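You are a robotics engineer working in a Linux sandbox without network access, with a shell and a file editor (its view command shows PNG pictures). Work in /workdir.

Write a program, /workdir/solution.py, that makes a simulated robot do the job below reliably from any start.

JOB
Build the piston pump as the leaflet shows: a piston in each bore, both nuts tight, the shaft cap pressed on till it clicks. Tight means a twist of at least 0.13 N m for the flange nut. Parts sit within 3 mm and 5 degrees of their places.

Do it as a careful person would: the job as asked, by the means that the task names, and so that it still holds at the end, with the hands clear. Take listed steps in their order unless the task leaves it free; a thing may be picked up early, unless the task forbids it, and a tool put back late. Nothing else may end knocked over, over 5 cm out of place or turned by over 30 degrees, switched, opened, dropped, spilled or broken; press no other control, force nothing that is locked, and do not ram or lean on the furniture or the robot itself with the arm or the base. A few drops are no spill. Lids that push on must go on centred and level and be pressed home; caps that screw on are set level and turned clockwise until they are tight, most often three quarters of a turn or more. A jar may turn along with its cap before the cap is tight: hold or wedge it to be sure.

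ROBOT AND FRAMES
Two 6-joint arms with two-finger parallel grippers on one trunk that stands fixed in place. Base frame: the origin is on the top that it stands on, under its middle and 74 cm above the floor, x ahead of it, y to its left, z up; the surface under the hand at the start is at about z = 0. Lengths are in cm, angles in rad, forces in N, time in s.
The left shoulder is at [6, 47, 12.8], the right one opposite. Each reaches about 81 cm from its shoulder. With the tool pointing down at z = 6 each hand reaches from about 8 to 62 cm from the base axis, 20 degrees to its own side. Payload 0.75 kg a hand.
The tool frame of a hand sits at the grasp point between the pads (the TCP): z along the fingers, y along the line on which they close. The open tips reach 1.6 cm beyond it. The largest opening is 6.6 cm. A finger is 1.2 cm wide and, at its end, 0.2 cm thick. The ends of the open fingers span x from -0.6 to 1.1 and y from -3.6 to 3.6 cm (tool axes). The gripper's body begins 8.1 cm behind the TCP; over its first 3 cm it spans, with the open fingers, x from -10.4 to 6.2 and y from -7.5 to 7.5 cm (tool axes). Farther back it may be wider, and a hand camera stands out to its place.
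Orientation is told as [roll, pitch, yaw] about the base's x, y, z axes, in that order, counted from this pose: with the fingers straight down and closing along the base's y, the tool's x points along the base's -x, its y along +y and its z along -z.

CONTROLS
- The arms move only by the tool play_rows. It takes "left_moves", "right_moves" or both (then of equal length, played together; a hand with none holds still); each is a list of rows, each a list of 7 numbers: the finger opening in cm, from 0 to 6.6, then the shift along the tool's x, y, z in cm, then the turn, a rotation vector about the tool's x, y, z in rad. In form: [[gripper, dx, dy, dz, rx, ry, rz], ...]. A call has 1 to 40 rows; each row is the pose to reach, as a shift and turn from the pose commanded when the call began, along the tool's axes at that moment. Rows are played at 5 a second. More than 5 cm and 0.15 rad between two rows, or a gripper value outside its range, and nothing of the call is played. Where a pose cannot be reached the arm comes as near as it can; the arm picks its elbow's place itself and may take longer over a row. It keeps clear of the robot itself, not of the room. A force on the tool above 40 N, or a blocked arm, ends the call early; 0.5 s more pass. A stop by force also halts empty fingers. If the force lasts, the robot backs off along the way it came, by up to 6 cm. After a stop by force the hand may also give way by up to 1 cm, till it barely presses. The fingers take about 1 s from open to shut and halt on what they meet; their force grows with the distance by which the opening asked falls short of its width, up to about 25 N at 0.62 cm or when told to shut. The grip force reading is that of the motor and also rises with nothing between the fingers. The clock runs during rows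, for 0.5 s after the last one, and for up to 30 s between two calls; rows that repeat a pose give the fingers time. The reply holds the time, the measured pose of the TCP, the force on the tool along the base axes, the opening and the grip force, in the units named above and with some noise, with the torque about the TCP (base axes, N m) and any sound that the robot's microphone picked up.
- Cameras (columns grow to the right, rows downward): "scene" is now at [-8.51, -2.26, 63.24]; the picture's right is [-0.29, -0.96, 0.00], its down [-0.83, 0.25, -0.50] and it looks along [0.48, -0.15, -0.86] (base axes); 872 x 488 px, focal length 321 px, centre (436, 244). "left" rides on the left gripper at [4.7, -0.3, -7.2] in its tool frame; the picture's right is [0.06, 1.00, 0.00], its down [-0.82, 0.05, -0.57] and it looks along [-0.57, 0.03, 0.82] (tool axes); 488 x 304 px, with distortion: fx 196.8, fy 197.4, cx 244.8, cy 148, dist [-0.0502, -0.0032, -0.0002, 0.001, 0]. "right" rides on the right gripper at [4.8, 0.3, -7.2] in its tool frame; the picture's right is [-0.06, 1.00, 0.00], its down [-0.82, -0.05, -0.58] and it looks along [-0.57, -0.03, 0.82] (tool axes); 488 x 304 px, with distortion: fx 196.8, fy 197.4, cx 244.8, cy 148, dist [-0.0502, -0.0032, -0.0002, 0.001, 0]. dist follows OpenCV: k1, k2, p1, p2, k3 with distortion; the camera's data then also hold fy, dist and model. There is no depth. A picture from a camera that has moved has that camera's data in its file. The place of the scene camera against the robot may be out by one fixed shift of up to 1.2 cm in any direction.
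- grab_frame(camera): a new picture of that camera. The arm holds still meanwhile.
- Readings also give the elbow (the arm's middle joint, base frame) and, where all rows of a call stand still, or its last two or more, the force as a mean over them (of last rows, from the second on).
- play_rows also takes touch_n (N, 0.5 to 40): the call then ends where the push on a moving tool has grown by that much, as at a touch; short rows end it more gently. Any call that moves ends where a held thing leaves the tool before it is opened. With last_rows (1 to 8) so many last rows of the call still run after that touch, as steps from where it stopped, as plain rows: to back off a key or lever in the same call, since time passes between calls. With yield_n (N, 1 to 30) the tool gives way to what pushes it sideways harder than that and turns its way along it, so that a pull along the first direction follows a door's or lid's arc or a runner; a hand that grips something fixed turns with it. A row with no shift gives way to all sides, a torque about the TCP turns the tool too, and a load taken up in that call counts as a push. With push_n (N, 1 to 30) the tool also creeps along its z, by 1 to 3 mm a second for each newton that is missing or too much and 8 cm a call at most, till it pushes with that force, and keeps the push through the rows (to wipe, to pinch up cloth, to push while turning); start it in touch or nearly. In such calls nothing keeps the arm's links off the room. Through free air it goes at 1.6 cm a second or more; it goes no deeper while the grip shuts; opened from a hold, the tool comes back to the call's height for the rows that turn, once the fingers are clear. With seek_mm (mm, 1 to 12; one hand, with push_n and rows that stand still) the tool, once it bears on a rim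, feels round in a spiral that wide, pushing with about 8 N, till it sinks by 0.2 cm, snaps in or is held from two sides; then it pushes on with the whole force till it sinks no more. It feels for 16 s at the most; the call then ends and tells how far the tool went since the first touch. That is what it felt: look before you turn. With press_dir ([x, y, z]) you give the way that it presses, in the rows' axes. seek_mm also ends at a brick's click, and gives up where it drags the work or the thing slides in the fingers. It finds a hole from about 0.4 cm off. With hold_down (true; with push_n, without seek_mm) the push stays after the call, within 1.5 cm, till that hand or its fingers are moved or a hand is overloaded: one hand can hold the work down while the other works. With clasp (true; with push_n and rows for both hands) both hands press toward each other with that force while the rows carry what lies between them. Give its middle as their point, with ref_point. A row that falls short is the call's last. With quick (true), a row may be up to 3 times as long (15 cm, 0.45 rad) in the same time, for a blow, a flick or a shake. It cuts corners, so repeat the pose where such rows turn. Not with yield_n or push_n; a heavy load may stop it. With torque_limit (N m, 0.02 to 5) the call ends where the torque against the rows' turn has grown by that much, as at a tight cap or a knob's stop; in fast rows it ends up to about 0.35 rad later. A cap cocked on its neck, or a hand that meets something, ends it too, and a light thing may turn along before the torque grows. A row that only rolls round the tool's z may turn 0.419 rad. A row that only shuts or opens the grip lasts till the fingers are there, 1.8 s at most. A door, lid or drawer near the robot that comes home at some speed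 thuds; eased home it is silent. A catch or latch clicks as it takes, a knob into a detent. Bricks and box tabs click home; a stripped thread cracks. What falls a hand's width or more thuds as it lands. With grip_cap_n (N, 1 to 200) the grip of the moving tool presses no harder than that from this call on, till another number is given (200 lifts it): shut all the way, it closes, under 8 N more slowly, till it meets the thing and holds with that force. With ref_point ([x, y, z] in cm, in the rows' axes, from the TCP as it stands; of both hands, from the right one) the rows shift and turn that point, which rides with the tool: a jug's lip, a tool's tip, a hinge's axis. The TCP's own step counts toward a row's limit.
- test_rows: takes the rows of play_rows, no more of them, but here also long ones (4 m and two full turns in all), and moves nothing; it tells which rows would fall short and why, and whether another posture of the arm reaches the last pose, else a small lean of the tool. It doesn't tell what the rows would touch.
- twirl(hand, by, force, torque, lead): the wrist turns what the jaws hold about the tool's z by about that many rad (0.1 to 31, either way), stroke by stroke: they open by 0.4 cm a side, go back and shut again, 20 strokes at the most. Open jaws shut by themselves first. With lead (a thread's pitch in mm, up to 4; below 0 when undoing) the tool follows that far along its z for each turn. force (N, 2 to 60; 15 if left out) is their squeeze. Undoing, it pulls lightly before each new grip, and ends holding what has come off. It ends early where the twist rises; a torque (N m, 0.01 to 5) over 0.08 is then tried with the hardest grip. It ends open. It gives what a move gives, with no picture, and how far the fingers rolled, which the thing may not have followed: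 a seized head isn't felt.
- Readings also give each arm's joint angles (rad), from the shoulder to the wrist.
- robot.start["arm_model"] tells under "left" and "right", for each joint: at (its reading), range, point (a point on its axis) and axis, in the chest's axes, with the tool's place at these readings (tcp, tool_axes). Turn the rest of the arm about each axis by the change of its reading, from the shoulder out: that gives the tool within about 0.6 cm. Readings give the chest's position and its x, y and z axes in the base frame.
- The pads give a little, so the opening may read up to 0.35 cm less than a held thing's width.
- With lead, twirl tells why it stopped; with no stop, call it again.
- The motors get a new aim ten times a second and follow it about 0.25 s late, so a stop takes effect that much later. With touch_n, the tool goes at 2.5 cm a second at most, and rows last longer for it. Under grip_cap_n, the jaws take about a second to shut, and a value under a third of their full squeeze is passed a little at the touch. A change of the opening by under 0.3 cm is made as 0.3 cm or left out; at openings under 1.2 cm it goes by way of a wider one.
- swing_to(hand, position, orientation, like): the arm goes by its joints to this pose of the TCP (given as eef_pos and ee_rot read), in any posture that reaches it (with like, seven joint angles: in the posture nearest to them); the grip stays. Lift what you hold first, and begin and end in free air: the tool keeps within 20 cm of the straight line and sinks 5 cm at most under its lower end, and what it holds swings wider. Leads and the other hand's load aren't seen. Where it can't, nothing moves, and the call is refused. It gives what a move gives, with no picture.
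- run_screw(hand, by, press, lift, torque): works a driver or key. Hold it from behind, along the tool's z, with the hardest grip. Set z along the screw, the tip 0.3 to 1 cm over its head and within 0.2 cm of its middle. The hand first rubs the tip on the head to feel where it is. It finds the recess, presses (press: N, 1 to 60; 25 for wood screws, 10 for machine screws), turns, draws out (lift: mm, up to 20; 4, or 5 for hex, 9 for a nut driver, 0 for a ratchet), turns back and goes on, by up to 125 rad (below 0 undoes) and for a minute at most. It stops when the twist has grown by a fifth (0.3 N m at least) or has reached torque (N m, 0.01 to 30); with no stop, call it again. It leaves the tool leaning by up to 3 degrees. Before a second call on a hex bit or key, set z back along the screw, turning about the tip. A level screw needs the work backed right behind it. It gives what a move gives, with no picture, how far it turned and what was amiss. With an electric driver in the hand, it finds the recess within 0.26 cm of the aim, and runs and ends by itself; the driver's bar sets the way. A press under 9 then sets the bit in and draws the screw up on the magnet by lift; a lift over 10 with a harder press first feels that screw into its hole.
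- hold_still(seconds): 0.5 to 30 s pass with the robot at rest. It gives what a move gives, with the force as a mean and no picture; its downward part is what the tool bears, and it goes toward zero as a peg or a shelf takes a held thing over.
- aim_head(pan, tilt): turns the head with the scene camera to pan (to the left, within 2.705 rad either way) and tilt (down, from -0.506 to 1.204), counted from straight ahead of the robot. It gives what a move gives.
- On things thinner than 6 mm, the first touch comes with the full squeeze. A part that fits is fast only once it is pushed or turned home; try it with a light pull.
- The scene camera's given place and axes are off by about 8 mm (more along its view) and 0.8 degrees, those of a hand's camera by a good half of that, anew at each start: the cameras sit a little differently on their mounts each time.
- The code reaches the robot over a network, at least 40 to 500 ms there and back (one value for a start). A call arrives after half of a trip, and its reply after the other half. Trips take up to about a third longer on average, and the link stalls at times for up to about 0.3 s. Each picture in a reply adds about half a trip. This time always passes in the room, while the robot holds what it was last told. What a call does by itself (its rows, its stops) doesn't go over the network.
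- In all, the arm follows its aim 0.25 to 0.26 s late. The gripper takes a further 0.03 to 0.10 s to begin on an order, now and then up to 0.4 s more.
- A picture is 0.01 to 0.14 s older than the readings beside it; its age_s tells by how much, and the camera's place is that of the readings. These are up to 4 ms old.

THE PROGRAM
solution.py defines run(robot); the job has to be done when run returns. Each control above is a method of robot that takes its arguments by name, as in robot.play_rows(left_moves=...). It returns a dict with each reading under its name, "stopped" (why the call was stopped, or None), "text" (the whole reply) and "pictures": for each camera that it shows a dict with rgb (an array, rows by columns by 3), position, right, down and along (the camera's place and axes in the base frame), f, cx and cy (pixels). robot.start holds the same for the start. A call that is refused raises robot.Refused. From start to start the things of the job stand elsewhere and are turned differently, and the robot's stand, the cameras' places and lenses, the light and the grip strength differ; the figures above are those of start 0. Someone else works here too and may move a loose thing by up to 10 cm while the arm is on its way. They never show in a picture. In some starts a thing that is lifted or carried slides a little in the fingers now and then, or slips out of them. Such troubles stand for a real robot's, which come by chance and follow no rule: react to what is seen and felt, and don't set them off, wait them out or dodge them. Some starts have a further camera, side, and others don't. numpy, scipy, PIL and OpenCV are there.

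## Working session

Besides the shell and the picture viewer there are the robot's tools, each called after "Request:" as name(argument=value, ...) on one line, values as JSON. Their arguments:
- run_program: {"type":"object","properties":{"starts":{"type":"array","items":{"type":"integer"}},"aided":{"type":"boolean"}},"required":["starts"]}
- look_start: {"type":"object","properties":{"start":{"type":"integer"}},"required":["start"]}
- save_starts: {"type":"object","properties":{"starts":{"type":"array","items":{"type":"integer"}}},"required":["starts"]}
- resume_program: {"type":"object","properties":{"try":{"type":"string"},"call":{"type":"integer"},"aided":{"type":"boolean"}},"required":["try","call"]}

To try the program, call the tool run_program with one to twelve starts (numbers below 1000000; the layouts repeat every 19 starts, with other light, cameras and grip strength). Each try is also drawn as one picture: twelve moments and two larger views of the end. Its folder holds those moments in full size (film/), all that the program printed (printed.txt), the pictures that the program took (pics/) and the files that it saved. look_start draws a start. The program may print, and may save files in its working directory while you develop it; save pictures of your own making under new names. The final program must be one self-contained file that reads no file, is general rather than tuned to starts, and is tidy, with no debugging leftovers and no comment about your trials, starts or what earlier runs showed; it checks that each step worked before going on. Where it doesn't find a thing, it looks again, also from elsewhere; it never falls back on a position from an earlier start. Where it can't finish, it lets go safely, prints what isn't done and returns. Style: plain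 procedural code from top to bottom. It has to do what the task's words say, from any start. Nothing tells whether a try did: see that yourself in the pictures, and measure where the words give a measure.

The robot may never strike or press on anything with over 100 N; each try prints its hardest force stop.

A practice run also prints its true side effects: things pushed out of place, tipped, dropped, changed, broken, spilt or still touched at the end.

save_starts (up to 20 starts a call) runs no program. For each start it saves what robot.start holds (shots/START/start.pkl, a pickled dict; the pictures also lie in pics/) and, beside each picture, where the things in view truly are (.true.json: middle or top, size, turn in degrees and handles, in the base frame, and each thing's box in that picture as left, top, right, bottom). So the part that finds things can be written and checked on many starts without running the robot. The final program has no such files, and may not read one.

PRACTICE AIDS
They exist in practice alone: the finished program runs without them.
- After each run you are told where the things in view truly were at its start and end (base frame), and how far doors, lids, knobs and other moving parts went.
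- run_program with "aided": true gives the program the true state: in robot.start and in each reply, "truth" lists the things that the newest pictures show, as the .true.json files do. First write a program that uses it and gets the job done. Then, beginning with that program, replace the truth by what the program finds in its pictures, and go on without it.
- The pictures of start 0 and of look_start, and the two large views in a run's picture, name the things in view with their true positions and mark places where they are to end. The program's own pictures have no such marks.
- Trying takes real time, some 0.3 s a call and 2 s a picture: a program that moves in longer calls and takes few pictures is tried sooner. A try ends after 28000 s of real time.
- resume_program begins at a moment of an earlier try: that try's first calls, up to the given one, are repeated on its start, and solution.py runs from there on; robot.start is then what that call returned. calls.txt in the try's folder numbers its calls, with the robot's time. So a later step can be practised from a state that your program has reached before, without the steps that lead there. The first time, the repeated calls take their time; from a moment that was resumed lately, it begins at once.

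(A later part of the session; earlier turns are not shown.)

```bash
cd /workdir/dev; cat src/e_plan.py src/g_work.py
```

```text
# ---------------------------------------------------------------- planning grips and ways

TIP = np.array([0.37, 0, 1.63])
SPINS = 42
TILTS = (0, 0.15, 0.3, 0.45, 0.6)
# For each kind of part: its width between the pads, the fingertips' height on it, the opening to come with, its height.
GRIPS = {'valve plate': (5.76, 0.1, 6.6, 0.6), 'barrel': (5.76, 2.2, 6.6, 5.0), 'collar': (2.98, 0.25, 4.0, 1.4),
         'retainer': (5.76, -0.2, 6.6, 0.4), 'piston': (1.58, 3.6, 2.6, 4.7), 'shaft': (1.58, 8.6, 2.8, 10.8),
         'thrust plate': (5.76, -0.1, 6.6, 0.6), 'bearing': (3.48, 0.25, 4.5, 1.1), 'housing': (4.78, 8.2, 6.2, 9.8),
         'nut': (1.68, 0.45, 2.8, 1.4), 'cap': (2.18, 0.7, 3.2, 1.9)}


def grid(xs, ys, zs):
    return np.stack(np.meshgrid(xs, ys, zs), -1).reshape(-1, 3)


def hull_points(opening):
    """Points all over the gripper, in the tool's frame."""
    points = [grid(np.linspace(-2.5, 3, 3), np.linspace(-7.5, 7.5, 13), (-8.1, -11)),
              grid((-10.4, -8, -5.5), (-2.5, 0, 2.5), (-8.3, -11, -14)), grid((6.2, 4), (-1.5, 1.5), (-7.5, -10)),
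              grid((-3, 3), (-3, 3), (-14, -17, -20, -23))]
    for back in (0, 0.5, 1, 1.7, 2.5, 3.3, 4.2, 5.2, 6.2, 7.4, 8.6):
        across = np.linspace(max(-0.122 - 0.366 * back, -2.5), 0.875 + 0.197 * back, 3 + int(back / 2))
        for side in (1, -1):
            points.append(grid(across, side * (opening / 2 + np.array([0.1 * back, 0.21 + 0.44 * back])), (TIP[2] - back,)))
    return np.vstack(points)


def obstacles(without=()):
    """The solids of all things that stand in the room, with the table and the robot's own column and feet."""
    names = [name for name in BODIES if name not in without and BODIES[name]['parent'] not in HANDS]
    fixed = solid([(0, 0, 1, 0)]) + rod(5.5, 0, 3) + rod(3.5, 0, 70, -1)
    for arm in ARMS.values():
        fixed += rod(10.5, 0, 5, *arm['shoulder'][:2])
    return np.concatenate([pieces_of(fixed, 'solid'), solids_of(names, np.eye(4))])


def clearance(points, solids):
    middle = points.mean(0)
    near = (solids[..., :3] @ middle - solids[..., 3]).max(1) < norm(points - middle, axis=1).max() + 4
    solids = solids[near].astype(np.float32)
    gaps = points.astype(np.float32) @ solids[..., :3].reshape(-1, 3).T - solids[..., 3].ravel()
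    return gaps.reshape(len(points), -1, FACES).max(2).min(initial=4)


def arm_clearance(hand, q):
    """How far the forearm stays from the leaflet, the only thing that is tall enough to be in its way."""
    if 'leaflet' not in BODIES:
        return 4
    points = links(hand, q)[1]
    return clearance(np.linspace(points[2], points[3], 8), solids_of(['leaflet'], np.eye(4)) + (0, 0, 0, 3))


def grip_on(name, spin, tilt):
    """The tool's pose in the frame of the part that it grips."""
    return tool_pose((0, 0, GRIPS[kind_of(name)][1]), spin, tilt) @ frame(-TIP)


def awkwardness(hand, tool, rise, points, solids):
    """The cost of working at a pose and straight above it: infinite if it is out of reach or something is in the way."""
    postures = [motor_angles(hand, raised(tool, height)) for height in (0, rise)]
    if not all(in_range(q, 0.06) for q in postures):
        return np.inf
    gap = min(clearance(moved(raised(tool, height), points), solids) for height in (0, rise / 2, rise))
    cramped = clearance(moved(tool, points[points[:, 2] < -2]), solids)
    if gap < -0.05 or min(arm_clearance(hand, q) for q in postures) < 0.5:
        return np.inf
    return (4 * max(0, 0.5 - gap) + 2 * max(0, 1.5 - cramped) + 3 * max(0, 1.0 - postures[1][2])
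            + 0.15 * postures[0][5] ** 2 + 0.3 * abs(postures[0][3]))


def plan_move(name, source, goal, rise, hands=HANDS):
    """The best hand and grip to take a part from one pose to another. Gives the cost, hand, grip and the turned goal."""
    kind = kind_of(name)
    width, height, opening, top = GRIPS[kind]
    solids, points = obstacles([name]), hull_points(opening)
    spins = np.arange(SPINS) * TURN / SPINS
    turns = np.subtract.outer(np.arange(SPINS), np.arange(SPINS)) % (SPINS // SYMMETRY.get(kind, SPINS))
    best = np.inf, None, None, None
    for tilt in TILTS[:1] if kind == 'nut' else TILTS:
        for hand in hands if best[0] > 2 * tilt else ():
            grips = [grip_on(name, spin, tilt) for spin in spins]
            taking = [awkwardness(hand, source @ grip, top - height + 2.5, points, solids)
                      if kind != 'nut' or k % 7 == 0 else np.inf for k, grip in enumerate(grips)]
            if min(taking) < best[0]:
                putting = [awkwardness(hand, goal @ grip, rise, points, solids) for grip in grips]
                costs = np.where(turns == 0, np.add.outer(taking, putting), np.inf) + 2 * tilt
                take, put = np.unravel_index(costs.argmin(), costs.shape)
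                if costs[take, put] < best[0]:
                    best = costs[take, put], hand, grips[take], goal @ upright(yaw=spins[put] - spins[take])
    return best


def within_reach(hand, tool):
    """Joint angles for a pose; where it is too far or too high, with the fingers tilted away from the shoulder."""
    across = np.array([*polar(1, bearing_from(hand, tool[:3, 3]) - TURN / 4), 0])
    for tilt in np.arange(0, 1.2, 0.05):
        q = motor_angles(hand, frame(tool[:3, 3], across * tilt) @ frame(-tool[:3, 3]) @ tool)
        if in_range(q, 0.08):
            break
    return np.clip(q, LOWEST + 0.08, HIGHEST - 0.08)


def through(postures):
    legs = [np.linspace(a, b, 2 + int(np.abs(b - a).max() / 0.04))[1:] for a, b in zip(postures, postures[1:])]
    return np.vstack([postures[0], *legs])


def travel(hand, tool):
    """Goes to a pose in free air by the lowest way that is clear of everything."""
    arm = ARMS[hand]
    points, solids = hull_points(max(arm['opening'], arm['width'])), obstacles()
    if arm['held']:
        points = np.vstack([points, moved(BODIES[arm['held']]['pose'], edges_of(arm['held'], np.array([99, 0, 0]))[::3, :3])])
    ends = pose_of(hand), tool
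    ways = []
    for pull, height in [(0, 0)] + [(pull, height) for height in (12, 16, 20, 25, 31, 38, 45) for pull in (0, 0.35)]:
        vias = []
        for end in ends:
            inward = (arm['shoulder'] - end[:3, 3]) * (1, 1, 0) * pull * (range_from(hand, end[:3, 3]) > 34)
            high = raised(end, max(0, height - end[2, 3]))
            vias.append([within_reach(hand, high), within_reach(hand, frame(inward) @ high)])
        path = through([arm['q'], *vias[0], *vias[1][::-1], within_reach(hand, tool)])
        tools = [true_tool(hand, q) for q in path]
        away = [min(norm(pose[:3, 3] - end[:3, 3]) for end in ends) for pose in tools]
        spare = min(min(clearance(moved(pose, points), solids), arm_clearance(hand, q)) - min(2.0, 0.3 * distance)
                    for pose, q, distance in zip(tools, path, away))
        ways.append((spare, path))
        if spare > 0:
            break
    return follow(hand, timed(hand, max(ways, key=lambda way: way[0])[1], 3.0))


def park(hand):
    travel(hand, tool_pose(ARMS[hand]['shoulder'] * (1, 1, 0) + (26, 0, 36), 0))


# ---------------------------------------------------------------- fine moves
# Small moves stick and jerk. A dive from above, with shoulder, elbow and wrist all sliding, misses its aim by much the
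# same amount each time, so the miss is learned and trimmed away. After a dive the arm creeps on downward, smoothly.

def miss(hand, goal, point):
    """How far a point that rides with the tool is from where the goal would have it."""
    return moved(goal, point) - moved(pose_of(hand), point)


def lift_angles(hand, q, point):
    """The change of the joints that lifts a point of the tool straight up by 1 cm."""
    tool, points, axes = links(hand, q)
    motion = np.cross(axes, moved(tool, point) - points)
    change = np.array([0, -0.6, -1, 0, 0, 0])
    change[[0, 4]] = np.linalg.solve(motion[[0, 4], :2].T, -(change @ motion)[:2])
    return change / (change @ motion)[2]


def use_trim(hand, place):
    arm = ARMS[hand]
    arm['trim'] = arm['trims'].setdefault(place, {'angles': np.zeros(6), 'dives': 0})
    arm['trim']['dives'] = min(arm['trim']['dives'], 2)


def dive(hand, goal, point, height=2.2, learn=True):
    """Comes down onto a pose from this height above it."""
    arm, end = ARMS[hand], motor_angles(hand, goal)
    trim, lift = arm['trim'], lift_angles(hand, end, point)
    way = np.where(np.abs(lift) > 0.001, np.sign(lift), 0).astype(int)
    up, down = leads(hand, end)[[1 + way, 1 - way], np.arange(6)] + trim['angles']
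    top = end + height * lift
    rising = timed(hand, straight(hand, pose_of(hand), true_tool(hand, top)), 1.3)
    falling = np.linspace(top, end, 2 + int(max(1, height / 0.8)))
    reply = send(hand, [*(rising + up), top + up, *(falling + down)])
    if learn and not reply['stopped']:
        trim['dives'] += 1
        trim['angles'] = trim['angles'] + (end - arm['q']) / min(trim['dives'], 4)


def line_up(hand, goal, point, tolerance, height=2.2):
    """Dives onto a pose again and again until a point of the tool is where it should be."""
    for attempt in range(7):
        dive(hand, goal, point, height)
        if norm(miss(hand, goal, point) * (1, 1, 0.5)) < tolerance * (1 + attempt / 5):
            return True
    return False


def lower(hand, goal, speed=0.6):
    """Goes on straight down to a pose."""
    return follow(hand, timed(hand, straight(hand, pose_of(hand), goal), speed), ARMS[hand]['trim']['angles'])


def wait(seconds):
    return note(STATE['robot'].hold_still(seconds=seconds))


# ---------------------------------------------------------------- taking and putting

IN_GRIP = np.array([0.05, 0.03, 0.06, 0.012, 0.03, 0.015])
IN_PLACE = np.array([0.05, 0.05, 0.03, 0.008, 0.008, 0.03])
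# For each kind of part: the heights over its seat at which it meets a rim, and how closely it has to be in line there.
GATES = {'valve plate': ((1.6,), 0.1), 'barrel': ((1.0,), 0.06), 'collar': ((1.0,), 0.06), 'retainer': ((0.5,), 0.05),
         'piston': ((0.3,), 0.055), 'shaft': ((4.0,), 0.06), 'thrust plate': ((6.15,), 0.08), 'bearing': ((5.55,), 0.07),
         'housing': ((6.85,), 0.07), 'nut': ((1.8,), 0.05), 'cap': ((1.5,), 0.05)}
ENTRY = {'housing': 12.4}
PLAY = {'shaft': (0.5, 0.5, 1, 2.5, 2.5, 1), 'piston': (1.5, 1.5, 2, 8, 8, 0.1)}


def levelled(pose):
    return upright(*pose[:3, 3], yaw_of(pose))


def refit(view, names):
    return {name: fit(view, name) for name in names if name in BODIES}


def assembled():
    return [name for name in BODIES if BODIES[name]['parent'] in ('base', 'barrel') and name != 'leaflet']


def stack():
    return ['base'] + [name for name in ('retainer', 'barrel', 'shaft', 'housing') if name in assembled()]


def loosen_grip(name, share):
    pads = inv(BODIES[name]['pose']) @ frame(TIP - (0, 0, 0.5))
    loosen(name, IN_GRIP * share, pads)


def take(name, hand, grip):
    arm = ARMS[hand]
    width, height, arm['opening'], top = GRIPS[kind_of(name)]
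    rack, clear = BODIES[name]['parent'], top - height
    travel(hand, raised(levelled(pose_of(name)) @ grip, clear + 3.2))
    refit(look(hand), [rack, name])
    use_trim(hand, rack or name)
    dive(hand, raised(levelled(pose_of(name)) @ grip, clear + 1.0), TIP)
    refit(look(hand), [hand + ' fingers', rack, name])
    line_up(hand, raised(levelled(pose_of(name)) @ grip, 0.08), TIP, 0.11, max(2.2, clear + 1))
    set_grip(hand, 0)
    held = inv(pose_of(hand)) @ pose_of(name)
    place_body(name, hand, frame((0, -moved(held, np.array([0, 0, height]))[1], 0)) @ held, np.zeros(6))
    loosen_grip(name, 1)
    arm['held'] = name
    slide(hand, raised(pose_of(hand), 4.0), 1.0)
    refit(look(hand), [name])


def aim(name, carrier, seat, height):
    """The tool's pose that holds a part this high over its seat, in line with what guides it there."""
    pose = raised(levelled(pose_of(carrier)) @ seat, height)
    if kind_of(name) in ('thrust plate', 'bearing', 'cap'):
        shaft = pose_of('shaft')
        pose[:2, 3] = (shaft[:3, 3] + shaft[:3, 2] * min(10.8, pose[2, 3] - shaft[2, 3]))[:2]
    if kind_of(name) == 'piston':
        holes = moved(pose_of('retainer'), np.array([(*polar(BORE_CIRCLE, k * TURN / 7), 0.4) for k in range(7)]))
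        pose[:2, 3] += 0.7 * (holes[norm(holes - pose[:3, 3], axis=1).argmin()] - pose[:3, 3])[:2]
    return pose @ inv(BODIES[name]['pose'])


def height_over(name, carrier, seat):
    return (inv(seat) @ relative(name, carrier)[0])[2, 3]


def check_hold(name, share=0.25):
    loosen_grip(name, share)
    refit(look(BODIES[name]['parent']), [name] * (share > 0) + stack())


def loosen_stack():
    for other in ('retainer', 'barrel', 'shaft'):
        if other in assembled():
            loosen(other, IN_PLACE * (0.5, 0.5, 0, 0.5, 0.5, 2 if other == 'retainer' else 0.5))


def report(name, carrier, seat, wanted):
    print('   wanted %.2f at' % wanted, twist(inv(seat) @ relative(name, carrier)[0]), STATE['reply'][BODIES[name]['parent'] + '_force'])


def retainer_tilt(name):
    """The retainer rocks on its collar under the lightest touch, so its tilt tells when a piston bears on it."""
    view, cov = look(BODIES[name]['parent']), STATE['cov'].copy()
    x, y = relative(name, 'retainer')[0][:2, 3]
    pivot = upright(yaw=np.arctan2(y, x)) @ upright(1.49)
    loosen('retainer', (0.04, 0.04, 0.005, 0.02, 0.1, 0.03), pivot)
    found = best_fit(view, 'retainer')
    STATE['cov'] = cov
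    change = twist(inv(relative('retainer', view['camera'])[0] @ pivot) @ found['pose'] @ pivot)
    print('     tilt merit %.2f' % found['merit'], change)
    return change[4] if found['merit'] > 0.4 else 1.0


def seat_piston(name, seat):
    """Sets a piston's foot into the mouth of its hole. The arm's own creep does the last millimetres."""
    hand, foot = BODIES[name]['parent'], BODIES[name]['pose'][:3, 3]
    goal = aim(name, 'barrel', seat, 0)
    outward = np.array([*polar(0.2, bearing_from(hand, goal[:3, 3])), 1])
    line_up(hand, frame(0.3 * outward) @ goal, foot, GATES['piston'][1])
    for _ in range(10):
        height = -miss(hand, goal, foot)[2]
        print('     creep', (about_z(bearing_from(hand, goal[:3, 3])).T @ -miss(hand, goal, foot) * 10).round(1))
        if height < -0.06 or height < 0.14 and retainer_tilt(name) > 0.03:
            break
        wait(np.clip((height - 0.1) * 20, 1, 4))
    return True


def enter_gate(name, carrier, seat):
    """Lines a part up over the first rim on its way and dives through it."""
    hand, foot = BODIES[name]['parent'], BODIES[name]['pose'][:3, 3]
    (level,), tolerance = GATES[kind_of(name)]
    if kind_of(name) == 'piston':
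        return seat_piston(name, seat)
    for attempt in range(7):
        offset = frame((*polar(0.09 * np.sqrt(attempt), 2.4 * attempt), 0))
        line_up(hand, offset @ aim(name, carrier, seat, level + 0.3), foot, tolerance)
        wanted = max(level - 0.6, 0.05)
        dive(hand, offset @ aim(name, carrier, seat, wanted), foot, 2.2, False)
        report(name, carrier, seat, wanted)
        if height_over(name, carrier, seat) < wanted + 0.25:
            return True
        print('   STUCK')
        dive(hand, aim(name, carrier, seat, level + 0.8), foot, 1.0, False)
        loosen_stack()
        check_hold(name, 1)
    return False


def put(name, carrier, seat):
    hand, kind = BODIES[name]['parent'], kind_of(name)
    arm, foot, level = ARMS[hand], BODIES[name]['pose'][:3, 3], GATES[kind][0][0]
    entry = ENTRY.get(kind, level)
    travel(hand, aim(name, carrier, seat, entry + 3.0))
    check_hold(name)
    use_trim(hand, kind)
    dive(hand, aim(name, carrier, seat, entry + 0.9), foot)
    check_hold(name, 0 if kind == 'piston' else 0.25)
    if entry > level:
        lower(hand, aim(name, carrier, seat, level + 1.0))
        check_hold(name)
    if not enter_gate(name, carrier, seat):
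        return False
    if kind in ('nut', 'cap'):
        return True
    wanted = 0.05
    while height_over(name, carrier, seat) > wanted + 0.25:
        step = max(wanted, height_over(name, carrier, seat) - 1.6)
        lower(hand, aim(name, carrier, seat, step))
        report(name, carrier, seat, step)
        if height_over(name, carrier, seat) > step + 0.5:
            print('   JAMMED')
            return False
    set_grip(hand, GRIPS[kind][2])
    arm['held'] = None
    place_body(name, carrier, seat, IN_PLACE * PLAY.get(kind, 1))
    slide(hand, raised(pose_of(hand), max(3, entry + 1)), 1.0)
    loosen_stack()
    seen = refit(look(hand), ['base', name] + [other for other in stack()[1:] if other != name])
    print('   rests at', twist(inv(seat) @ BODIES[name]['pose']), seen)
    return seen[name]


def move(name, carrier, seat):
    entry = ENTRY.get(kind_of(name), GATES[kind_of(name)][0][0])
    cost, hand, grip, goal = plan_move(name, levelled(pose_of(name)), levelled(pose_of(carrier)) @ seat, entry + 2.6)
    print('MOVE', name, hand, 'cost %.2f tilt %.2f' % (cost, np.arccos(-grip[2, 2])))
    other = HANDS[hand == 'left']
    if STATE.get('busy') == other:
        park(other)
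    STATE['busy'] = hand
    take(name, hand, grip)
    ck(name + ' taken')
    done = put(name, carrier, inv(levelled(pose_of(carrier))) @ goal)
    ck(name)
    return done


def head_of(name):
    return moved(pose_of(name), np.array([0, 0, 4.7]))


def press_pistons(hand, names, seats):
    """Presses pistons home with the fingertips: two opposite ones at a time, so that the retainer cannot tip."""
    def over(heads):
        across = heads[-1] - heads[0]
        bearing = bearing_from(hand, heads[0])
        heading = bearing + wrapped(np.arctan2(across[1], across[0]) + TURN / 4 - bearing, np.pi) * (len(heads) > 1)
        return tool_pose(np.mean(heads, 0) + (0, 0, 0.15), heading) @ frame(-TIP)
    ARMS[hand]['opening'] = max(0.3, norm(head_of(names[0]) - head_of(names[-1])) - 0.25)
    travel(hand, raised(over([head_of(name) for name in names]), 3))
    use_trim(hand, 'piston')
    dive(hand, raised(over([head_of(name) for name in names]), 1.2), TIP)
    refit(look(hand), ['base', 'retainer', *names])
    start = over([head_of(name) for name in names])
    line_up(hand, raised(start, 0.3), TIP, 0.1)
    home = over([moved(levelled(pose_of('barrel')) @ seat, np.array([0, 0, 4.7])) for seat in seats])
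    push = np.zeros(3)
    for height in (3.5, 3.0, 2.5, 2.0, 1.3, 0.6, 0, 0):
        goal = raised(home, height)
        reply = lower(hand, frame(push) @ goal, 0.3)
        off = miss(hand, goal, TIP)
        push = np.clip(push + 0.6 * off, (-0.3, -0.3, -0.6), (0.3, 0.3, 0))
        print('   PRESS', height, (-off * 10).round(1), reply[hand + '_force'])
        look(hand)
    slide(hand, raised(pose_of(hand), 2.5), 1.0)
    for name, seat in zip(names, seats):
        place_body(name, 'barrel', seat, IN_PLACE * (1, 1, 3, 1, 1, 0.1))
    loosen_stack()
    seen = refit(look(hand), ['base', 'retainer', *names])
    for name in names + ['retainer']:
        print('   ', name, twist(relative(name, 'barrel')[0]))
    return all(seen.values())
```

```bash
cd /workdir/dev; cat src/c_vision.py src/d_find.py src/f_search.py
```

```text
# ---------------------------------------------------------------- fitting edge models to pictures

BORDER = np.array([26, 16])
RANDOM = np.random.default_rng(0)


def shape_of(name):
    if kind_of(name) in SHAPES:
        return SHAPES[kind_of(name)]
    return fingers(ARMS[BODIES[name]['parent']]['width']) if name.endswith('fingers') else []


def solids_of(names, origin):
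    """The faces of these bodies' solids, in the frame whose pose is given."""
    found = [np.zeros((0, FACES, 4))]
    for name in names:
        faces = np.array(pieces_of(shape_of(name), 'solid')).reshape(-1, FACES, 4)
        pose = inv(origin) @ pose_of(name)
        normals = faces[..., :3] @ pose[:3, :3].T
        found.append(np.dstack([normals, faces[..., 3] + normals @ pose[:3, 3]]))
    return np.concatenate(found)


def hidden(points, eye, solids, skip, grow):
    """Which points the solids hide from the eye. Each line of sight starts a little way off its point."""
    sight = eye - points
    start = points + skip * sight / norm(sight, axis=1, keepdims=True)
    normals = solids[..., :3].reshape(-1, 3).T.astype(np.float32)
    outside = start.astype(np.float32) @ normals - (solids[..., 3].ravel() + grow).astype(np.float32)
    rate = sight.astype(np.float32) @ normals
    crossing = (-outside / np.where(np.abs(rate) < 1e-6, 1e-6, rate)).reshape(len(points), -1, FACES)
    entering = (rate <= -1e-6).reshape(crossing.shape)
    return (np.where(entering, crossing, 0).max(2, initial=0) < np.where(entering, 1, crossing).min(2, initial=1)).any(1)


def edges_of(name, eye):
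    """A body's edges as points with tangents, its outlines as seen from the eye included (all in its own frame)."""
    shape = shape_of(name)
    edges = pieces_of(shape, 'edge')
    for x, y, radius, bottom, top in pieces_of(shape, 'wall'):
        facing = np.arctan2(eye[1] - y, eye[0] - x)
        spread = np.arccos(min(1, radius / np.hypot(eye[0] - x, eye[1] - y)))
        for angle in (facing + spread, facing - spread) if spread > 0.3 and top - bottom > 0.8 else ():
            foot = np.add((x, y), polar(radius, angle))
            edges += pieces_of(line((*foot, bottom), (*foot, top), 0.4), 'edge')
    return np.vstack(edges)


def children(name):
    return [other for other, body in BODIES.items() if body['parent'] == name]


def project(view, points):
    return points[..., :2] / np.maximum(points[..., 2:], 1.0) * view['focal'] + view['centre']


def sample(image, pixels, how=cv2.INTER_LINEAR):
    return cv2.remap(image, pixels.astype(np.float32), None, how, borderMode=cv2.BORDER_CONSTANT)


def visible_edges(view, name):
    """The edges of a body, and for a rack those of its parts, that the picture should show; and their share of all."""
    origin = pose_of(name)
    camera = inv(origin) @ pose_of(view['camera'])
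    group = [name] + (children(name) if name in RACKS else [])
    edges = []
    for member in group:
        pose = inv(origin) @ pose_of(member)
        own = edges_of(member, (inv(pose) @ camera)[:3, 3])
        edges.append(np.c_[moved(pose, own[:, :3]), own[:, 3:] @ pose[:3, :3].T])
    edges = np.vstack(edges)
    if not name.endswith('fingers'):
        edges = edges[~hidden(edges[:, :3], camera[:3, 3], solids_of(group, origin), 0.08, -0.01)]
    total = len(edges)
    points = moved(inv(camera), edges[:, :3])
    edges = edges[(points[:, 2] > 2) & (sample(view['valid'], project(view, points)[None])[0] > 0.99)]
    others = solids_of([other for other in BODIES if other not in group], origin)
    if len(edges):
        edges = edges[~hidden(edges[:, :3], camera[:3, 3], others, 0.35, 0.1)]
    return edges, len(edges) / max(total, 1)


def linearised(view, edges, pose):
    """The edges' pixels and unit normals, and how the pixels move with the body's pose."""
    points = moved(pose, edges[:, :3])
    scale = view['focal'][:, None] / points[:, 2, None, None]
    by_point = scale * np.concatenate([np.tile(np.eye(2), (len(points), 1, 1)), -points[:, :2, None] / points[:, 2:, None]], 2)
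    by_shift = by_point @ pose[:3, :3]
    along = (by_shift @ edges[:, 3:, None])[..., 0]
    normals = np.c_[-along[:, 1], along[:, 0]] / (norm(along, axis=1, keepdims=True) + 1e-9)
    return project(view, points), normals, np.concatenate([by_shift, np.cross(edges[:, None, :3], by_shift)], 2)


def doubled(normals):
    return np.stack([normals[..., 0] ** 2 - normals[..., 1] ** 2, 2 * normals[..., 0] * normals[..., 1]], -1)


def edge_field(view, blur):
    if blur not in view['fields']:
        view['fields'][blur] = cv2.GaussianBlur(view['fields'][0], (0, 0), blur)
    return view['fields'][blur]


def likely_poses(view, edges, pose, cov):
    """Samples poses from the prior and narrows them down to those whose edges fall on edges of the picture."""
    edges = edges[::1 + len(edges) // 220]
    _, normals, motion = linearised(view, edges, pose)
    stiffness = np.einsum('nki,nkj->ij', motion, motion) / len(edges)
    reach = np.sqrt(np.trace(stiffness @ cov))
    if reach < 0.8:
        return [pose]
    prior, weights = inv(cov), doubled(normals)
    trials = RANDOM.standard_normal((int(np.clip(reach * 150, 300, 2000)), 6)) @ np.linalg.cholesky(cov).T * 1.3
    blurs = [blur for blur in (4, 2.5, 1.5, 0.8) if blur < max(0.9, reach / 2.5)] + [0.8]
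    for blur in blurs:
        points = edges[:, :3] + trials[:, None, :3] + np.cross(trials[:, None, 3:], edges[:, :3])
        scores = (sample(edge_field(view, blur), project(view, moved(pose, points))) * weights).mean((1, 2))
        scores -= 0.0008 * np.einsum('ki,ij,kj->k', trials, prior, trials)
        best = []
        for trial in trials[np.argsort(-scores)[:200]]:
            gaps = np.array(best).reshape(-1, 6) - trial
            if len(best) < 16 and np.all(np.einsum('ki,ij,kj->k', gaps, stiffness, gaps) > (0.6 + blur / 2) ** 2):
                best.append(trial)
        step = np.linalg.cholesky(inv(3 * prior + 4 * stiffness / blur ** 2))
        trials = np.vstack([best, np.repeat(best, 30, 0) + RANDOM.standard_normal((len(best) * 30, 6)) @ step.T])
    return [pose] + [pose @ frame(trial[:3], trial[3:]) for trial in best[:4]]


def nearest_edges(view, pixels, normals, window):
    """How far along its normal each point finds an edge of the picture, and how clear that edge is."""
    steps = np.arange(-window - 1, window + 1.01, 0.5)
    strip = sample(view['image'], pixels[:, None] + normals[:, None] * steps[:, None], cv2.INTER_CUBIC)
    slope, steps = norm(strip[:, 2:] - strip[:, :-2], axis=2), steps[2:-2]
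    before, middle, after = slope[:, :-2], slope[:, 1:-1], slope[:, 2:]
    merit = (middle >= before) * (middle > after) * np.sqrt(middle) * np.exp(-0.75 * (steps / window) ** 2)
    pick = np.arange(len(pixels)), merit.argmax(1)
    bend = np.minimum(before[pick] - 2 * middle[pick] + after[pick], -1e-6)
    offsets = steps[pick[1]] + np.clip(0.25 * (before[pick] - after[pick]) / bend, -0.25, 0.25)
    agreement = (sample(view['fields'][0], (pixels + normals * offsets[:, None])[None])[0] * doubled(normals)).sum(1)
    return offsets, (merit[pick] > 0) * np.clip(1.6 * agreement - 0.1, 0, 1)


def refined(view, edges, pose, prior_pose, cov):
    """Pulls a pose onto the picture's edges. Gives its merit, the share of edges found, the pose and its covariance."""
    prior = inv(cov)
    worth = min(1, 50 / len(edges)) / 0.3 ** 2
    for window in (3, 2.5, 2, 2, 1.5):
        pixels, normals, motion = linearised(view, edges, pose)
        offsets, clarity = nearest_edges(view, pixels, normals, window)
        slopes = np.einsum('nk,nki->ni', normals, motion)
        away, step = twist(inv(prior_pose) @ pose), np.zeros(6)
        for _ in range(3):
            weights = worth * clarity / (1 + ((offsets - slopes @ step) / (0.35 * window)) ** 2)
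            known = prior + slopes.T @ (slopes * weights[:, None])
            step = np.linalg.solve(known, slopes.T @ (weights * offsets) - prior @ away)
        pose = pose @ frame(step[:3], step[3:])
    support = np.mean(clarity * np.exp(-((offsets - slopes @ step) / 0.9) ** 2))
    return support - 0.002 * (away + step) @ prior @ (away + step), support, pose, inv(known)


def best_fit(view, name, search=None):
    """Fits one body. The search for it spans the filter's doubt, or at most the given one."""
    edges, share = visible_edges(view, name)
    if len(edges) < 12:
        return {'merit': 0.0, 'support': 0.0, 'share': 0.0}
    pose, _, cov = relative(name, view['camera'])
    span = cov if search is None else inv(inv(cov) + np.diag(np.array(search) ** -2.0))
    fits = [refined(view, edges, guess, pose, cov) for guess in likely_poses(view, edges, pose, span)]
    return dict(zip(('merit', 'support', 'pose', 'cov'), max(fits, key=lambda found: found[0])), share=share)


def fit(view, name, least=0.35, search=None):
    """Fits one body and, if enough of its edges are there, takes the result into the filter."""
    found = best_fit(view, name, search)
    if found['merit'] >= least:
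        take_in(name, view['camera'], found['pose'], found['cov'])
    return found['merit'] >= least


def view_of(hand, picture):
    """Undistorts a hand camera's picture and works out its edge directions."""
    axes = Rotation.from_matrix(np.transpose([picture['right'], picture['down'], picture['along']])).as_rotvec()
    ARMS[hand]['q'] = joints_for(hand, frame(picture['position'] - ARMS[hand]['camera shift'], axes) @ inv(MOUNTS[hand]))
    lens = np.array([[picture['f'], 0, picture['cx']], [0, picture.get('fy', picture['f']), picture['cy']], [0, 0, 1]])
    pinhole = lens.copy()
    pinhole[:2, 2] += BORDER
    rgb = np.asarray(picture['rgb'], np.float32)
    size = tuple((rgb.shape[1::-1] + 2 * BORDER).tolist())
    source = cv2.initUndistortRectifyMap(lens, np.array(picture.get('dist', np.zeros(5))), None, pinhole, size, cv2.CV_32FC2)[0]
    valid = cv2.erode(sample(np.ones(rgb.shape[:2], np.float32), source), np.ones((7, 7)))
    image = cv2.GaussianBlur(cv2.remap(rgb, source, None, cv2.INTER_CUBIC, borderMode=cv2.BORDER_REPLICATE), (0, 0), 0.55)
    evened = 255 * (np.maximum(cv2.GaussianBlur(image, (0, 0), 0.5) + 12, 0) / 255) ** 0.7
    across, down = cv2.Sobel(evened, -1, 1, 0) / 8, cv2.Sobel(evened, -1, 0, 1) / 8
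    field = np.dstack([(across ** 2 - down ** 2).sum(2), (2 * across * down).sum(2)])
    field *= (valid / ((across ** 2 + down ** 2).sum(2) + 6.0 ** 2))[..., None]
    return {'hand': hand, 'camera': hand + ' camera', 'q': ARMS[hand]['q'], 'image': image, 'valid': valid,
            'fields': {0: field}, 'focal': np.diag(pinhole)[:2], 'centre': pinhole[:2, 2]}


def look(hand):
    return view_of(hand, STATE['robot'].grab_frame(camera=hand)['pictures'][hand])


# ---------------------------------------------------------------- finding things

ON_TABLE = (5, 5, 0.02, 0.001, 0.001, 0.3)
IN_RACK = (0.05, 0.05, 0.02, 0.005, 0.005, 0.05)
PAINTED = {'base': ('blue', 22, 12), 'plate rack': ('green', 25, 8), 'piston rack': ('green', 17, 8.4), 'shaft rack': ('green', 16, 9)}
HUES = {'green': (80, 185), 'blue': (195, 240)}
SYMMETRY = {'barrel': 7, 'retainer': 7, 'housing': 2, 'valve plate': 2, 'nut': 6}
LANDMARKS = (*PAINTED, 'barrel', 'housing')


def camera_of(view):
    return true_tool(view['hand'], view['q']) @ BODIES[view['camera']]['pose']


def on_plane(view, pixels, height):
    camera = pose_of(view['camera'])
    rays = np.c_[(pixels - view['centre']) / view['focal'], np.ones(len(pixels))] @ camera[:3, :3].T
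    return camera[:3, 3] + rays * (height - camera[2, 3]) / np.minimum(rays[:, 2:], -0.01)


def in_work_area(points):
    return np.min([norm(points[..., :2] - arm['shoulder'][:2], axis=-1) for arm in ARMS.values()], 0) < 76


def patches(view, colour):
    """Patches of a paint as rectangles on the table: middle, direction, length and width."""
    hue, saturation, value = cv2.split(cv2.cvtColor(np.maximum(view['image'], 0), cv2.COLOR_RGB2HSV))
    mask = (hue > HUES[colour][0]) & (hue < HUES[colour][1]) & (saturation > 0.2) & (value > 35) & (view['valid'] > 0)
    mask = cv2.morphologyEx(mask.astype(np.uint8), cv2.MORPH_CLOSE, np.ones((3, 3)))
    found = []
    for contour in cv2.findContours(mask, cv2.RETR_EXTERNAL, cv2.CHAIN_APPROX_NONE)[0]:
        points = on_plane(view, contour[:, 0], 1.2)
        if cv2.contourArea(contour) > 150 and in_work_area(points).all():
            middle, sides, angle = cv2.minAreaRect(points[:, :2].astype(np.float32))
            if 4 < min(sides) < 18 and 8 < max(sides) < 31:
                found.append((np.array(middle), np.radians(angle + 90 * (sides[1] > sides[0])), max(sides), min(sides)))
    return found


def drop_body(name):
    for child in children(name):
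        drop_body(child)
    STATE['spare'].append(BODIES.pop(name)['slot'])


def enter(name, pose):
    """Enters a thing that stands on the table, a rack together with its parts."""
    place_body(name, None, pose, ON_TABLE)
    for part, position in RACKS.get(name, {}).items():
        place_body(part, name, frame(position), IN_RACK)


def choose(view, guesses, least):
    """Tries (name, pose) guesses on a picture and keeps the one that fits best, if it is good enough."""
    results = []
    for name, pose in guesses:
        enter(name, pose)
        results.append((best_fit(view, name, (0.6, 0.6, 0.6, 0.03, 0.03, 0.05)), name, pose))
        drop_body(name)
    results = [result for result in results if result[0]['merit'] >= least and result[0]['share'] > 0.6]
    if not results:
        return False
    found, name, pose = max(results, key=lambda result: result[0]['merit'])
    enter(name, pose)
    take_in(name, view['camera'], found['pose'], found['cov'])
    return True


def seen_at(view, points, spots):
    """A body's points in the camera's frame, for each (x, y, z, yaw) spot in the room at which it may stand."""
    flat = np.exp(1j * spots[:, 3:]) * (points[:, 0] + 1j * points[:, 1])
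    return moved(inv(camera_of(view)), np.dstack([flat.real, flat.imag, points[:, 2] + 0 * flat.real]) + spots[:, None, :3])


def agreement(view, edges, spots, blur):
    """How well the picture bears out these edges at each spot."""
    points = seen_at(view, edges[:, :3], spots)
    pixels = project(view, points)
    along = project(view, seen_at(view, edges[:, :3] + 0.1 * edges[:, 3:], spots)) - pixels
    weights = -doubled(along / (norm(along, axis=2, keepdims=True) + 1e-9))
    return ((sample(edge_field(view, blur), pixels) * weights).sum(2) * (points[..., 2] > 2)).mean(1)


def round_guesses(view, name, height=0.0):
    """Where on the table a round part may stand, judged by the circles on top of it."""
    rows, columns = np.mgrid[8:view['image'].shape[0] - 8:1.5, 8:view['image'].shape[1] - 8:1.5]
    edges = np.vstack(pieces_of(shape_of_kind(name), 'edge'))
    top = edges[:, 2].max()
    circles = edges[(edges[:, 2] > 0.75 * top) & (np.abs((edges[:, :2] * edges[:, 3:5]).sum(1)) < 1e-6)]
    points = on_plane(view, np.c_[columns.ravel(), rows.ravel()], height + top)
    points = points[in_work_area(points) & (norm(points - pose_of(view['camera'])[:3, 3], axis=1) < 70)]
    spots = np.c_[points[:, :2], np.full(len(points), height), np.zeros(len(points))]
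    circles = circles[::1 + len(circles) // 60]
    scores = np.concatenate([[]] + [agreement(view, circles, spots[k:k + 8000], 0.8) for k in range(0, len(spots), 8000)])
    guesses = []
    while len(guesses) < 4 and scores.max(initial=0) > 0.2:
        spot = spots[scores.argmax()]
        scores[norm(spots - spot, axis=1) < 1.5] = 0
        turned = spot + np.outer(np.arange(0, TURN / SYMMETRY.get(kind_of(name), 99), 0.06), (0, 0, 0, 1))
        guesses.append((name, upright(*turned[agreement(view, edges[edges[:, 2] > 0], turned, 0.8).argmax()])))
    return guesses


def shape_of_kind(name):
    return SHAPES[kind_of(name)]


def near_known(point, names, distance):
    return any(norm(pose_of(name)[:2, 3] - point[:2]) < distance for name in names if name in BODIES)


def survey(view):
    """Fits the things that are known and looks for the others. Gives the places that deserve a closer look."""
    for name in sorted(set(LANDMARKS) & set(BODIES), key=lambda known: (known not in PAINTED, -visible_edges(view, known)[1], known)):
        if visible_edges(view, name)[1] > 0.4:
            fit(view, name, 0.42)
    leads = []
    for colour in HUES:
        for middle, direction, length, width in patches(view, colour):
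            names = [name for name, paint in PAINTED.items() if paint[0] == colour]
            if not near_known(middle, names, 8):
                guesses = [(name, upright(*middle, 0, direction + flip)) for name in names for flip in (0, np.pi)
                           if name not in BODIES and -1.5 < length - PAINTED[name][1] < 3 and -1.2 < width - PAINTED[name][2] < 4]
                if not choose(view, guesses, 0.5):
                    leads.append((colour, middle, length * width))
    for name in ('barrel', 'housing'):
        if name not in BODIES:
            choose(view, round_guesses(view, name), 0.5)
    return leads


def print_map(view):
    """Positive where the picture shows printed paper, negative on bare floor and on colours."""
    _, saturation, value = cv2.split(cv2.cvtColor(np.maximum(view['image'], 0), cv2.COLOR_RGB2HSV))
    busy = cv2.blur((norm(view['fields'][0], axis=2) > 0.55).astype(np.float32), (13, 13))
    grey = np.clip((0.32 - cv2.GaussianBlur(saturation, (0, 0), 1.5)) / 0.06, 0, 1)
    rating = grey * np.clip(busy * 5 - 0.2, -0.2, 1) - (1 - grey)
    return cv2.GaussianBlur((rating * (value > 50) * view['valid']).astype(np.float32), (0, 0), 3)


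def find_leaflet(views):
    """Finds the leaflet's stand, so that the arms can keep clear of it. It stands behind the pump's base."""
    base = pose_of('base')
    spots = np.mgrid[-45:46:2.5, 10:61:2.5, 0:1, -0.8:0.81:0.1].reshape(4, -1).T
    spots = np.c_[moved(base, spots[:, :3]), spots[:, 3] + yaw_of(base)]
    face = np.array([(x, 15.3 * up, 26.4 * up) for x in np.linspace(-19, 19, 6) for up in (0.08, 0.36, 0.64, 0.92)])
    edges = np.vstack(pieces_of(SHAPES['leaflet'], 'edge'))
    maps = [print_map(view) for view in views]
    for blur, keep, scatter in ((0, 100, 2.0), (4, 60, 1.2), (2.5, 20, 0.6), (1.5, 10, 0.3), (0.8, 1, 0)):
        scores = 0
        for view, printed in zip(views, maps):
            points = seen_at(view, face, spots)
            scores += (sample(printed, project(view, points)) * (points[..., 2] > 2)).mean(1)
            scores += 1.5 * agreement(view, edges, spots, blur) if blur else 0
        spots = np.repeat(spots[np.argsort(-scores)[:keep]], 2000 // keep, 0)
        spots += RANDOM.standard_normal(spots.shape) * (1, 1, 0, 0.04) * scatter
    if scores.max() > 0.4:
        place_body('leaflet', 'base', inv(base) @ upright(*spots[0]), np.full(6, 1e-4))
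    return scores.max() > 0.4


def face_base(views):
    """The base's outline is the same either way round. Its yellow ports tell its front."""
    ports = np.array([(x, y, 2.4) for x in (-2.1, 2.1) for y in (-4.9, -4.5, -4.1)])
    front = 0
    for view in views:
        for side in (1, -1):
            points = moved(inv(camera_of(view)) @ pose_of('base'), ports * (1, side, 1))
            red, green, blue = sample(view['image'], project(view, points)[None])[0].T
            front += side * np.sum(np.maximum(2 * green - red - blue - 25, 0) * (red > green) * (points[:, 2] > 2))
    if front < 0:
        slot, signs = BODIES['base']['slot'], np.array([-1, -1, 1, -1, -1, 1])
        BODIES['base']['pose'] = BODIES['base']['pose'] @ upright(yaw=np.pi)
        STATE['cov'][slot, :] *= signs[:, None]
        STATE['cov'][:, slot] *= signs


# ---------------------------------------------------------------- the first look round

# Places to look from: distance from the shoulder, angle toward the middle, and tilt of the fingers.
LOOKOUTS = ((24, 15, 0), (24, 55, 0), (24, 90, 0), (40, 62, 0.25), (42, 38, 0.25), (42, 14, 0.25))
HIGH = 36


def lookout(hand, distance, degrees, tilt):
    shoulder = ARMS[hand]['shoulder']
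    heading = -np.sign(shoulder[1]) * np.radians(degrees)
    return tool_pose((*shoulder[:2] + polar(distance, heading), HIGH), heading, tilt)


def look_round():
    """Finds the base, the racks, the loose parts and the leaflet."""
    views, leads = [], []
    for hand in HANDS:
        fit(view_of(hand, STATE['robot'].start['pictures'][hand]), hand + ' fingers')
        start = pose_of(hand)
        rising = [within_reach(hand, raised(start, height)) for height in np.linspace(0, max(1, HIGH - start[2, 3]), 6)[1:]]
        follow(hand, timed(hand, through([ARMS[hand]['q'], *rising, motor_angles(hand, lookout(hand, 26, 0, 0))]), 3.0))
        swing(hand, lookout(hand, 26, 0, 0))
    for hand in HANDS:
        for place in LOOKOUTS:
            follow(hand, timed(hand, through([ARMS[hand]['q'], motor_angles(hand, lookout(hand, *place))]), 3.0))
            views.append(look(hand))
            leads += survey(views[-1])
        follow(hand, timed(hand, through([ARMS[hand]['q'], motor_angles(hand, lookout(hand, 26, 0, 0))]), 3.0))
    face_base(views)
    find_leaflet(views)
```

```bash
cd /workdir/dev; cat harness.py mk.sh res.py p2.py p3.py lib.py; ls ../runs | tail -20; ls /workdir
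```

```text
# ---- dev harness
import pickle as _pk, time as _time, traceback as _tb, types as _ty
np.set_printoptions(precision=3,suppress=True,linewidth=220)
_LOG=[]; _OFFSET=[0]
def _N(): return len(_LOG)-1+_OFFSET[0]
def _wrap(robot):
    w=_ty.SimpleNamespace(start=robot.start,Refused=robot.Refused); _LOG.append(('start',{},robot.start))
    def mk(n):
        def f(**kw):
            try: r=getattr(robot,n)(**kw)
            except robot.Refused as e:
                _LOG.append((n,kw,str(e))); print('REFUSED',n,e); raise
            _LOG.append((n,kw,r)); STATE['reply']=r if 't' in r else STATE.get('reply')
            if r.get('stopped'): print('#',_N(),'STOPPED',r['stopped'])
            t=r.get('text','')
            for k in ('sound','Sound','heard','short','could not'):
                if k in t: print('#',_N(),'TEXT',[l for l in t.split('\n') if k in l]); break
            return r
        return f
    for n in('play_rows','test_rows','grab_frame','twirl','swing_to','hold_still','aim_head'): setattr(w,n,mk(n))
    return w
def _dump():
    return _pk.dumps((ARMS,BODIES,{k:v for k,v in STATE.items() if k not in('robot','views','reply')}))
_CK={}
def ck(tag):
    _CK[tag]=(_N(),_dump()); print('== checkpoint',tag,'call',_N(),'t',(STATE.get('reply') or {}).get('t'),'cpu %.0f'%_time.process_time())
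def restore(robot,blob):
    a,b,s=_pk.loads(blob); ARMS.update(a); BODIES.update(b); STATE.update(s); STATE['robot']=robot; STATE['views']=[]
    for a in ARMS.values(): a.setdefault('trims',{})
def run(robot):
    try: main(_wrap(robot))
    except Exception: _tb.print_exc(); print(_tb.format_exc()[-1500:])
    finally:
        _pk.dump(_LOG,open('log.pkl','wb')); _pk.dump(_CK,open('ck.pkl','wb'))
def _debug():
    g=globals()
    _bf=best_fit; _st=dive; _lk=look; _sg=set_grip; _tr=travel
    def bf(view,name,search=None):
        p0=relative(name,view['camera'])[0]; f=_bf(view,name,search)
        if _V and 'pose' in f: print('    fit %-12s %.2f/%.2f'%(name,f['merit'],f['share']),twist(inv(p0)@f['pose']))
        if _V and _VIEW and _VIEW[0] is view: _VIEW[2].append(name)
        return f
    def st(hand,goal,pt,*a,**k):
        _flush(); _st(hand,goal,pt,*a,**k); a=ARMS[hand]
        if _V: print('    dive',_N(),(about_z(bearing_from(hand,goal[:3,3])).T@-miss(hand,goal,pt)*10).round(1),'rot',(twist(goal@inv(pose_of(hand)))[3:]*1e3).round(0),'n',a['trim']['dives'],'trim',(a['trim']['angles']*1e3).round(0))
    def lk(hand):
        _flush(); v=_lk(hand); _VIEW[:]=[v,_N(),[]]
        if _V: print('  look',_N())
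        return v
    def sg(hand,opening,**k):
        _flush(); q=ARMS[hand]['q']; r=_sg(hand,opening,**k)
        if _V: print('  grip',_N(),opening,'-> width',r[hand+'_width'],'force',r[hand+'_grasp_force'],'dq',((ARMS[hand]['q']-q)*1000).round().astype(int),r[hand+'_force'])
        return r
    def tr(hand,tool):
        _flush(); r=_tr(hand,tool)
        if _V: print('  travel',_N(),'miss',miss(hand,tool,TIP),'lead',((ARMS[hand]['command']-ARMS[hand]['q'])*1000).round().astype(int),r[hand+'_force'])
        return r
    _sd=send
    def sd(*a,**k): _flush(); return _sd(*a,**k)
    g.update(best_fit=bf,dive=st,look=lk,set_grip=sg,travel=tr,send=sd)
_V=[]; _VIEW=[]
def _flush():
    if _V and _VIEW:
        view,n,names=_VIEW; _VIEW.clear(); S=2
        im=cv2.resize(np.clip(view['image'],0,255).astype(np.uint8),None,fx=S,fy=S,interpolation=cv2.INTER_CUBIC)[...,::-1].copy()
        col=((255,0,255),(0,255,255),(0,255,0),(0,0,255),(255,255,0))
        for k,nm in enumerate(dict.fromkeys(names)):
            if nm not in BODIES: continue
            e,_=visible_edges(view,nm)
            for u in project(view,moved(inv(pose_of(view['camera']))@pose_of(nm),e[:,:3])): cv2.circle(im,tuple(np.round(((u+.5)*S-.5)*16).astype(int).tolist()),12,col[k%5],-1,cv2.LINE_AA,4)
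        cv2.putText(im,str(n),(8,24),0,0.8,(0,0,255),2); cv2.imwrite('o%03d.jpg'%n,im,[1,93])
_debug()
#!/bin/bash
cd /workdir/dev; cat src/*.py harness.py "$@" > ../solution.py; python3 -m py_compile ../solution.py
# usage: res.py RUNDIR tag probe.py  -> builds solution.py with the checkpoint embedded
import sys,pickle,base64,zlib,subprocess,glob
d=glob.glob(f'/workdir/runs/{sys.argv[1]}*')[0]; C=pickle.load(open(d+'/ck.pkl','rb'))
if sys.argv[2] not in C: print({k:v[0] for k,v in C.items()}); sys.exit()
n,b=C[sys.argv[2]]
open('/tmp/blob.py','w').write(f"import base64,zlib\nBLOB=zlib.decompress(base64.b64decode({base64.b64encode(zlib.compress(b))!r}))\n_OFFSET[0]={n}\n")
subprocess.run(['/workdir/dev/mk.sh','/tmp/blob.py',sys.argv[3]]); print('try',d.split('/')[-1],'call',n)
def main(robot):
    begin(robot); look_round(); ck('survey'); _V.append(1)
    for a in (('valve plate','base',upright(z=4),1.6),('barrel','base',upright(z=4.6),1.0),('collar','barrel',upright(z=4),1.0),('retainer','barrel',upright(z=4.9),0.5)):
        if not move(*a): break
    _flush()
def bore(b,z): return upright(*polar(2.1,b*TURN/7),z)
def main(robot):
    restore(robot,BLOB); _V.append(1)
    k=0
    for group in ((0,3),(5,1),(6,2),(4,))[:1]:
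        names=[]
        for b in group:
            k+=1; names.append(f'piston {k}')
            if not move(names[-1],'barrel',bore(b,5.1)): return _flush()
        press_pistons(STATE['busy'],names,[bore(b,1.15) for b in group]); ck('pressed %d'%k)
    _flush()
import glob,pickle,types,sys,time,json
exec(compile(''.join(open(f).read() for f in sorted(glob.glob('/workdir/dev/src/*.py'))),'src','exec'))
np.set_printoptions(precision=3,suppress=True,linewidth=220)
def overlay(view,names,S=3,col=((255,0,255),(0,255,255),(0,255,0),(0,0,255),(255,255,0))):
    im=cv2.resize(np.clip(view['image'],0,255).astype(np.uint8),None,fx=S,fy=S,interpolation=cv2.INTER_CUBIC)[...,::-1].copy()
    for k,n in enumerate(names):
        e,_=visible_edges(view,n)
        for u in project(view,moved(inv(pose_of(view['camera']))@pose_of(n),e[:,:3])): cv2.circle(im,tuple(np.round(((u+.5)*S-.5)*16).astype(int).tolist()),int(5*S+2),col[k%len(col)],-1,cv2.LINE_AA,4)
    return im
def sheet(ims,cols,f):
    ims=ims+[0*ims[0]]*(-len(ims)%cols); cv2.imwrite(f,np.vstack([np.hstack(ims[k:k+cols]) for k in range(0,len(ims),cols)]))
def reset(start):
    ARMS.clear(); BODIES.clear(); STATE.clear(); begin(types.SimpleNamespace(start=start))
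019_start0
020_start0
021_start0
022_start0
023_start0
024_start0
025_start0
026_start0
027_start0
028_start0
029_start0
030_start0
031_start0
032_start0
033_start0
034_start0
035_start0
036_start0
037_start0
038_start0
__pycache__
dev
pics
runs
shots
solution.py
start0
```

View /workdir/start0/pics/000_scene.png

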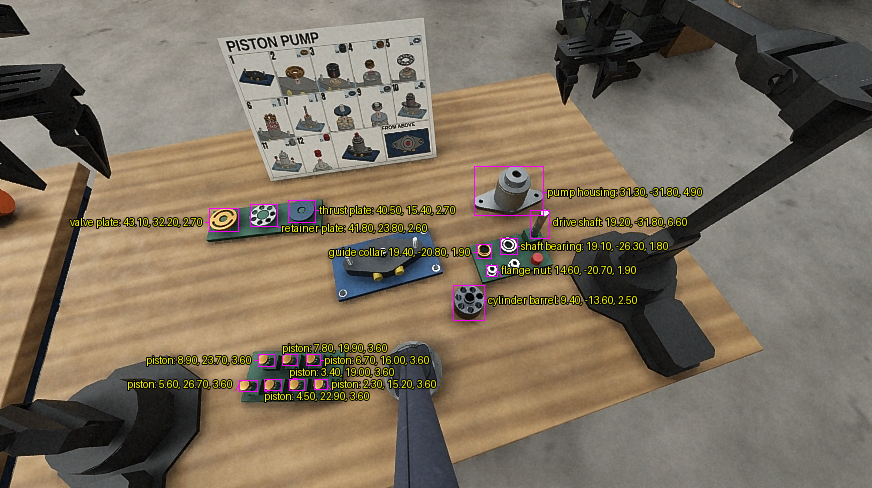

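```bash
cd /workdir/runs/038_start0; ls | head -60; grep -v "fit \|dive" printed.txt | tail -50
```

```text
calls.txt
ck.pkl
film
film.png
log.pkl
o168.jpg
o170.jpg
o174.jpg
o176.jpg
o178.jpg
o181.jpg
o183.jpg
o185.jpg
o187.jpg
o190.jpg
o192.jpg
o194.jpg
o198.jpg
o200.jpg
o202.jpg
o206.jpg
o208.jpg
o210.jpg
o212.jpg
o214.jpg
o217.jpg
o220.jpg
o223.jpg
o225.jpg
o227.jpg
o229.jpg
o231.jpg
o233.jpg
o235.jpg
o237.jpg
o239.jpg
pics
printed.txt
solution.py
  grip 196 0 -> width 1.43 force 25.1 dq [ 1  1  2  0 -3  3] [0.0, 0.1, 6.6]
  look 198
== checkpoint piston 2 taken call 198 t 291.9 cpu 2
  travel 199 miss [-0.036 -0.109 -0.005] lead [  3  -5 -19  -5   7  -3] [-2.2, 9.4, -4.3]
  look 200
  look 202
     creep [0.5 0.4 3.3]
     creep [-0.1  0.2  1.7]
     creep [-0.3  0.2  1. ]
  look 206
     tilt merit 0.82 [-0.031 -0.011 -0.013  0.016  0.02  -0.002]
     creep [-0.6  0.   0.4]
  look 208
     tilt merit 0.82 [-0.035 -0.01  -0.014  0.018  0.022 -0.   ]
     creep [-0.6  0.  -0. ]
  look 210
     tilt merit 0.81 [-0.014 -0.002 -0.032  0.01   0.021 -0.005]
     creep [-0.3  0.1 -0.3]
  look 212
     tilt merit 0.83 [-0.005 -0.001 -0.036  0.006  0.026 -0.004]
     creep [-0.3  0.  -0.5]
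  look 214
     tilt merit 0.83 [ 0.003 -0.003 -0.028  0.002  0.04  -0.004]
  grip 215 2.6 -> width 2.63 force 0.0 dq [ 0  1 -1  1  1  0] [-0.6, 2.8, 0.0]
  look 217
   rests at [-0.04  -0.123 -0.068 -0.043  0.024 -0.   ] {'base': np.True_, 'piston 2': np.True_, 'retainer': np.True_, 'barrel': np.True_}
== checkpoint piston 2 call 217 t 322.4 cpu 2
  travel 218 miss [-0.127 -0.109 -0.04 ] lead [  2  -6 -16   2   5   5] [-4.1, 9.7, -4.0]
  look 220
   PRESS 3.5 [ 0.3 -0.   4.5] [3.0, -10.6, 5.2]
  look 223
   PRESS 3.0 [ 1.5 -0.5  1.2] [1.9, -5.3, 13.3]
  look 225
   PRESS 2.5 [-1.6 -0.3  1.1] [1.5, -5.6, 13.5]
  look 227
   PRESS 2.0 [ 0.3 -0.5  3.4] [0.1, -3.4, 14.4]
  look 229
   PRESS 1.3 [ 0.9 -0.7  1.9] [1.1, -3.5, 13.4]
  look 231
   PRESS 0.6 [-0.2 -0.6  1.1] [1.9, -2.8, 12.4]
  look 233
   PRESS 0 [ 0.  -0.4  3.4] [0.5, -3.2, 14.7]
  look 235
   PRESS 0 [-0.4 -0.   2.3] [0.1, -2.3, 11.2]
  look 237
  look 239
    piston 1 [ 2.027 -0.024  1.186  0.004 -0.008  0.   ]
    piston 2 [-1.904  0.883  1.198  0.002 -0.     0.   ]
    retainer [-0.022  0.063  4.965 -0.007 -0.032 -2.684]
== checkpoint pressed 2 call 239 t 352.3 cpu 3
```

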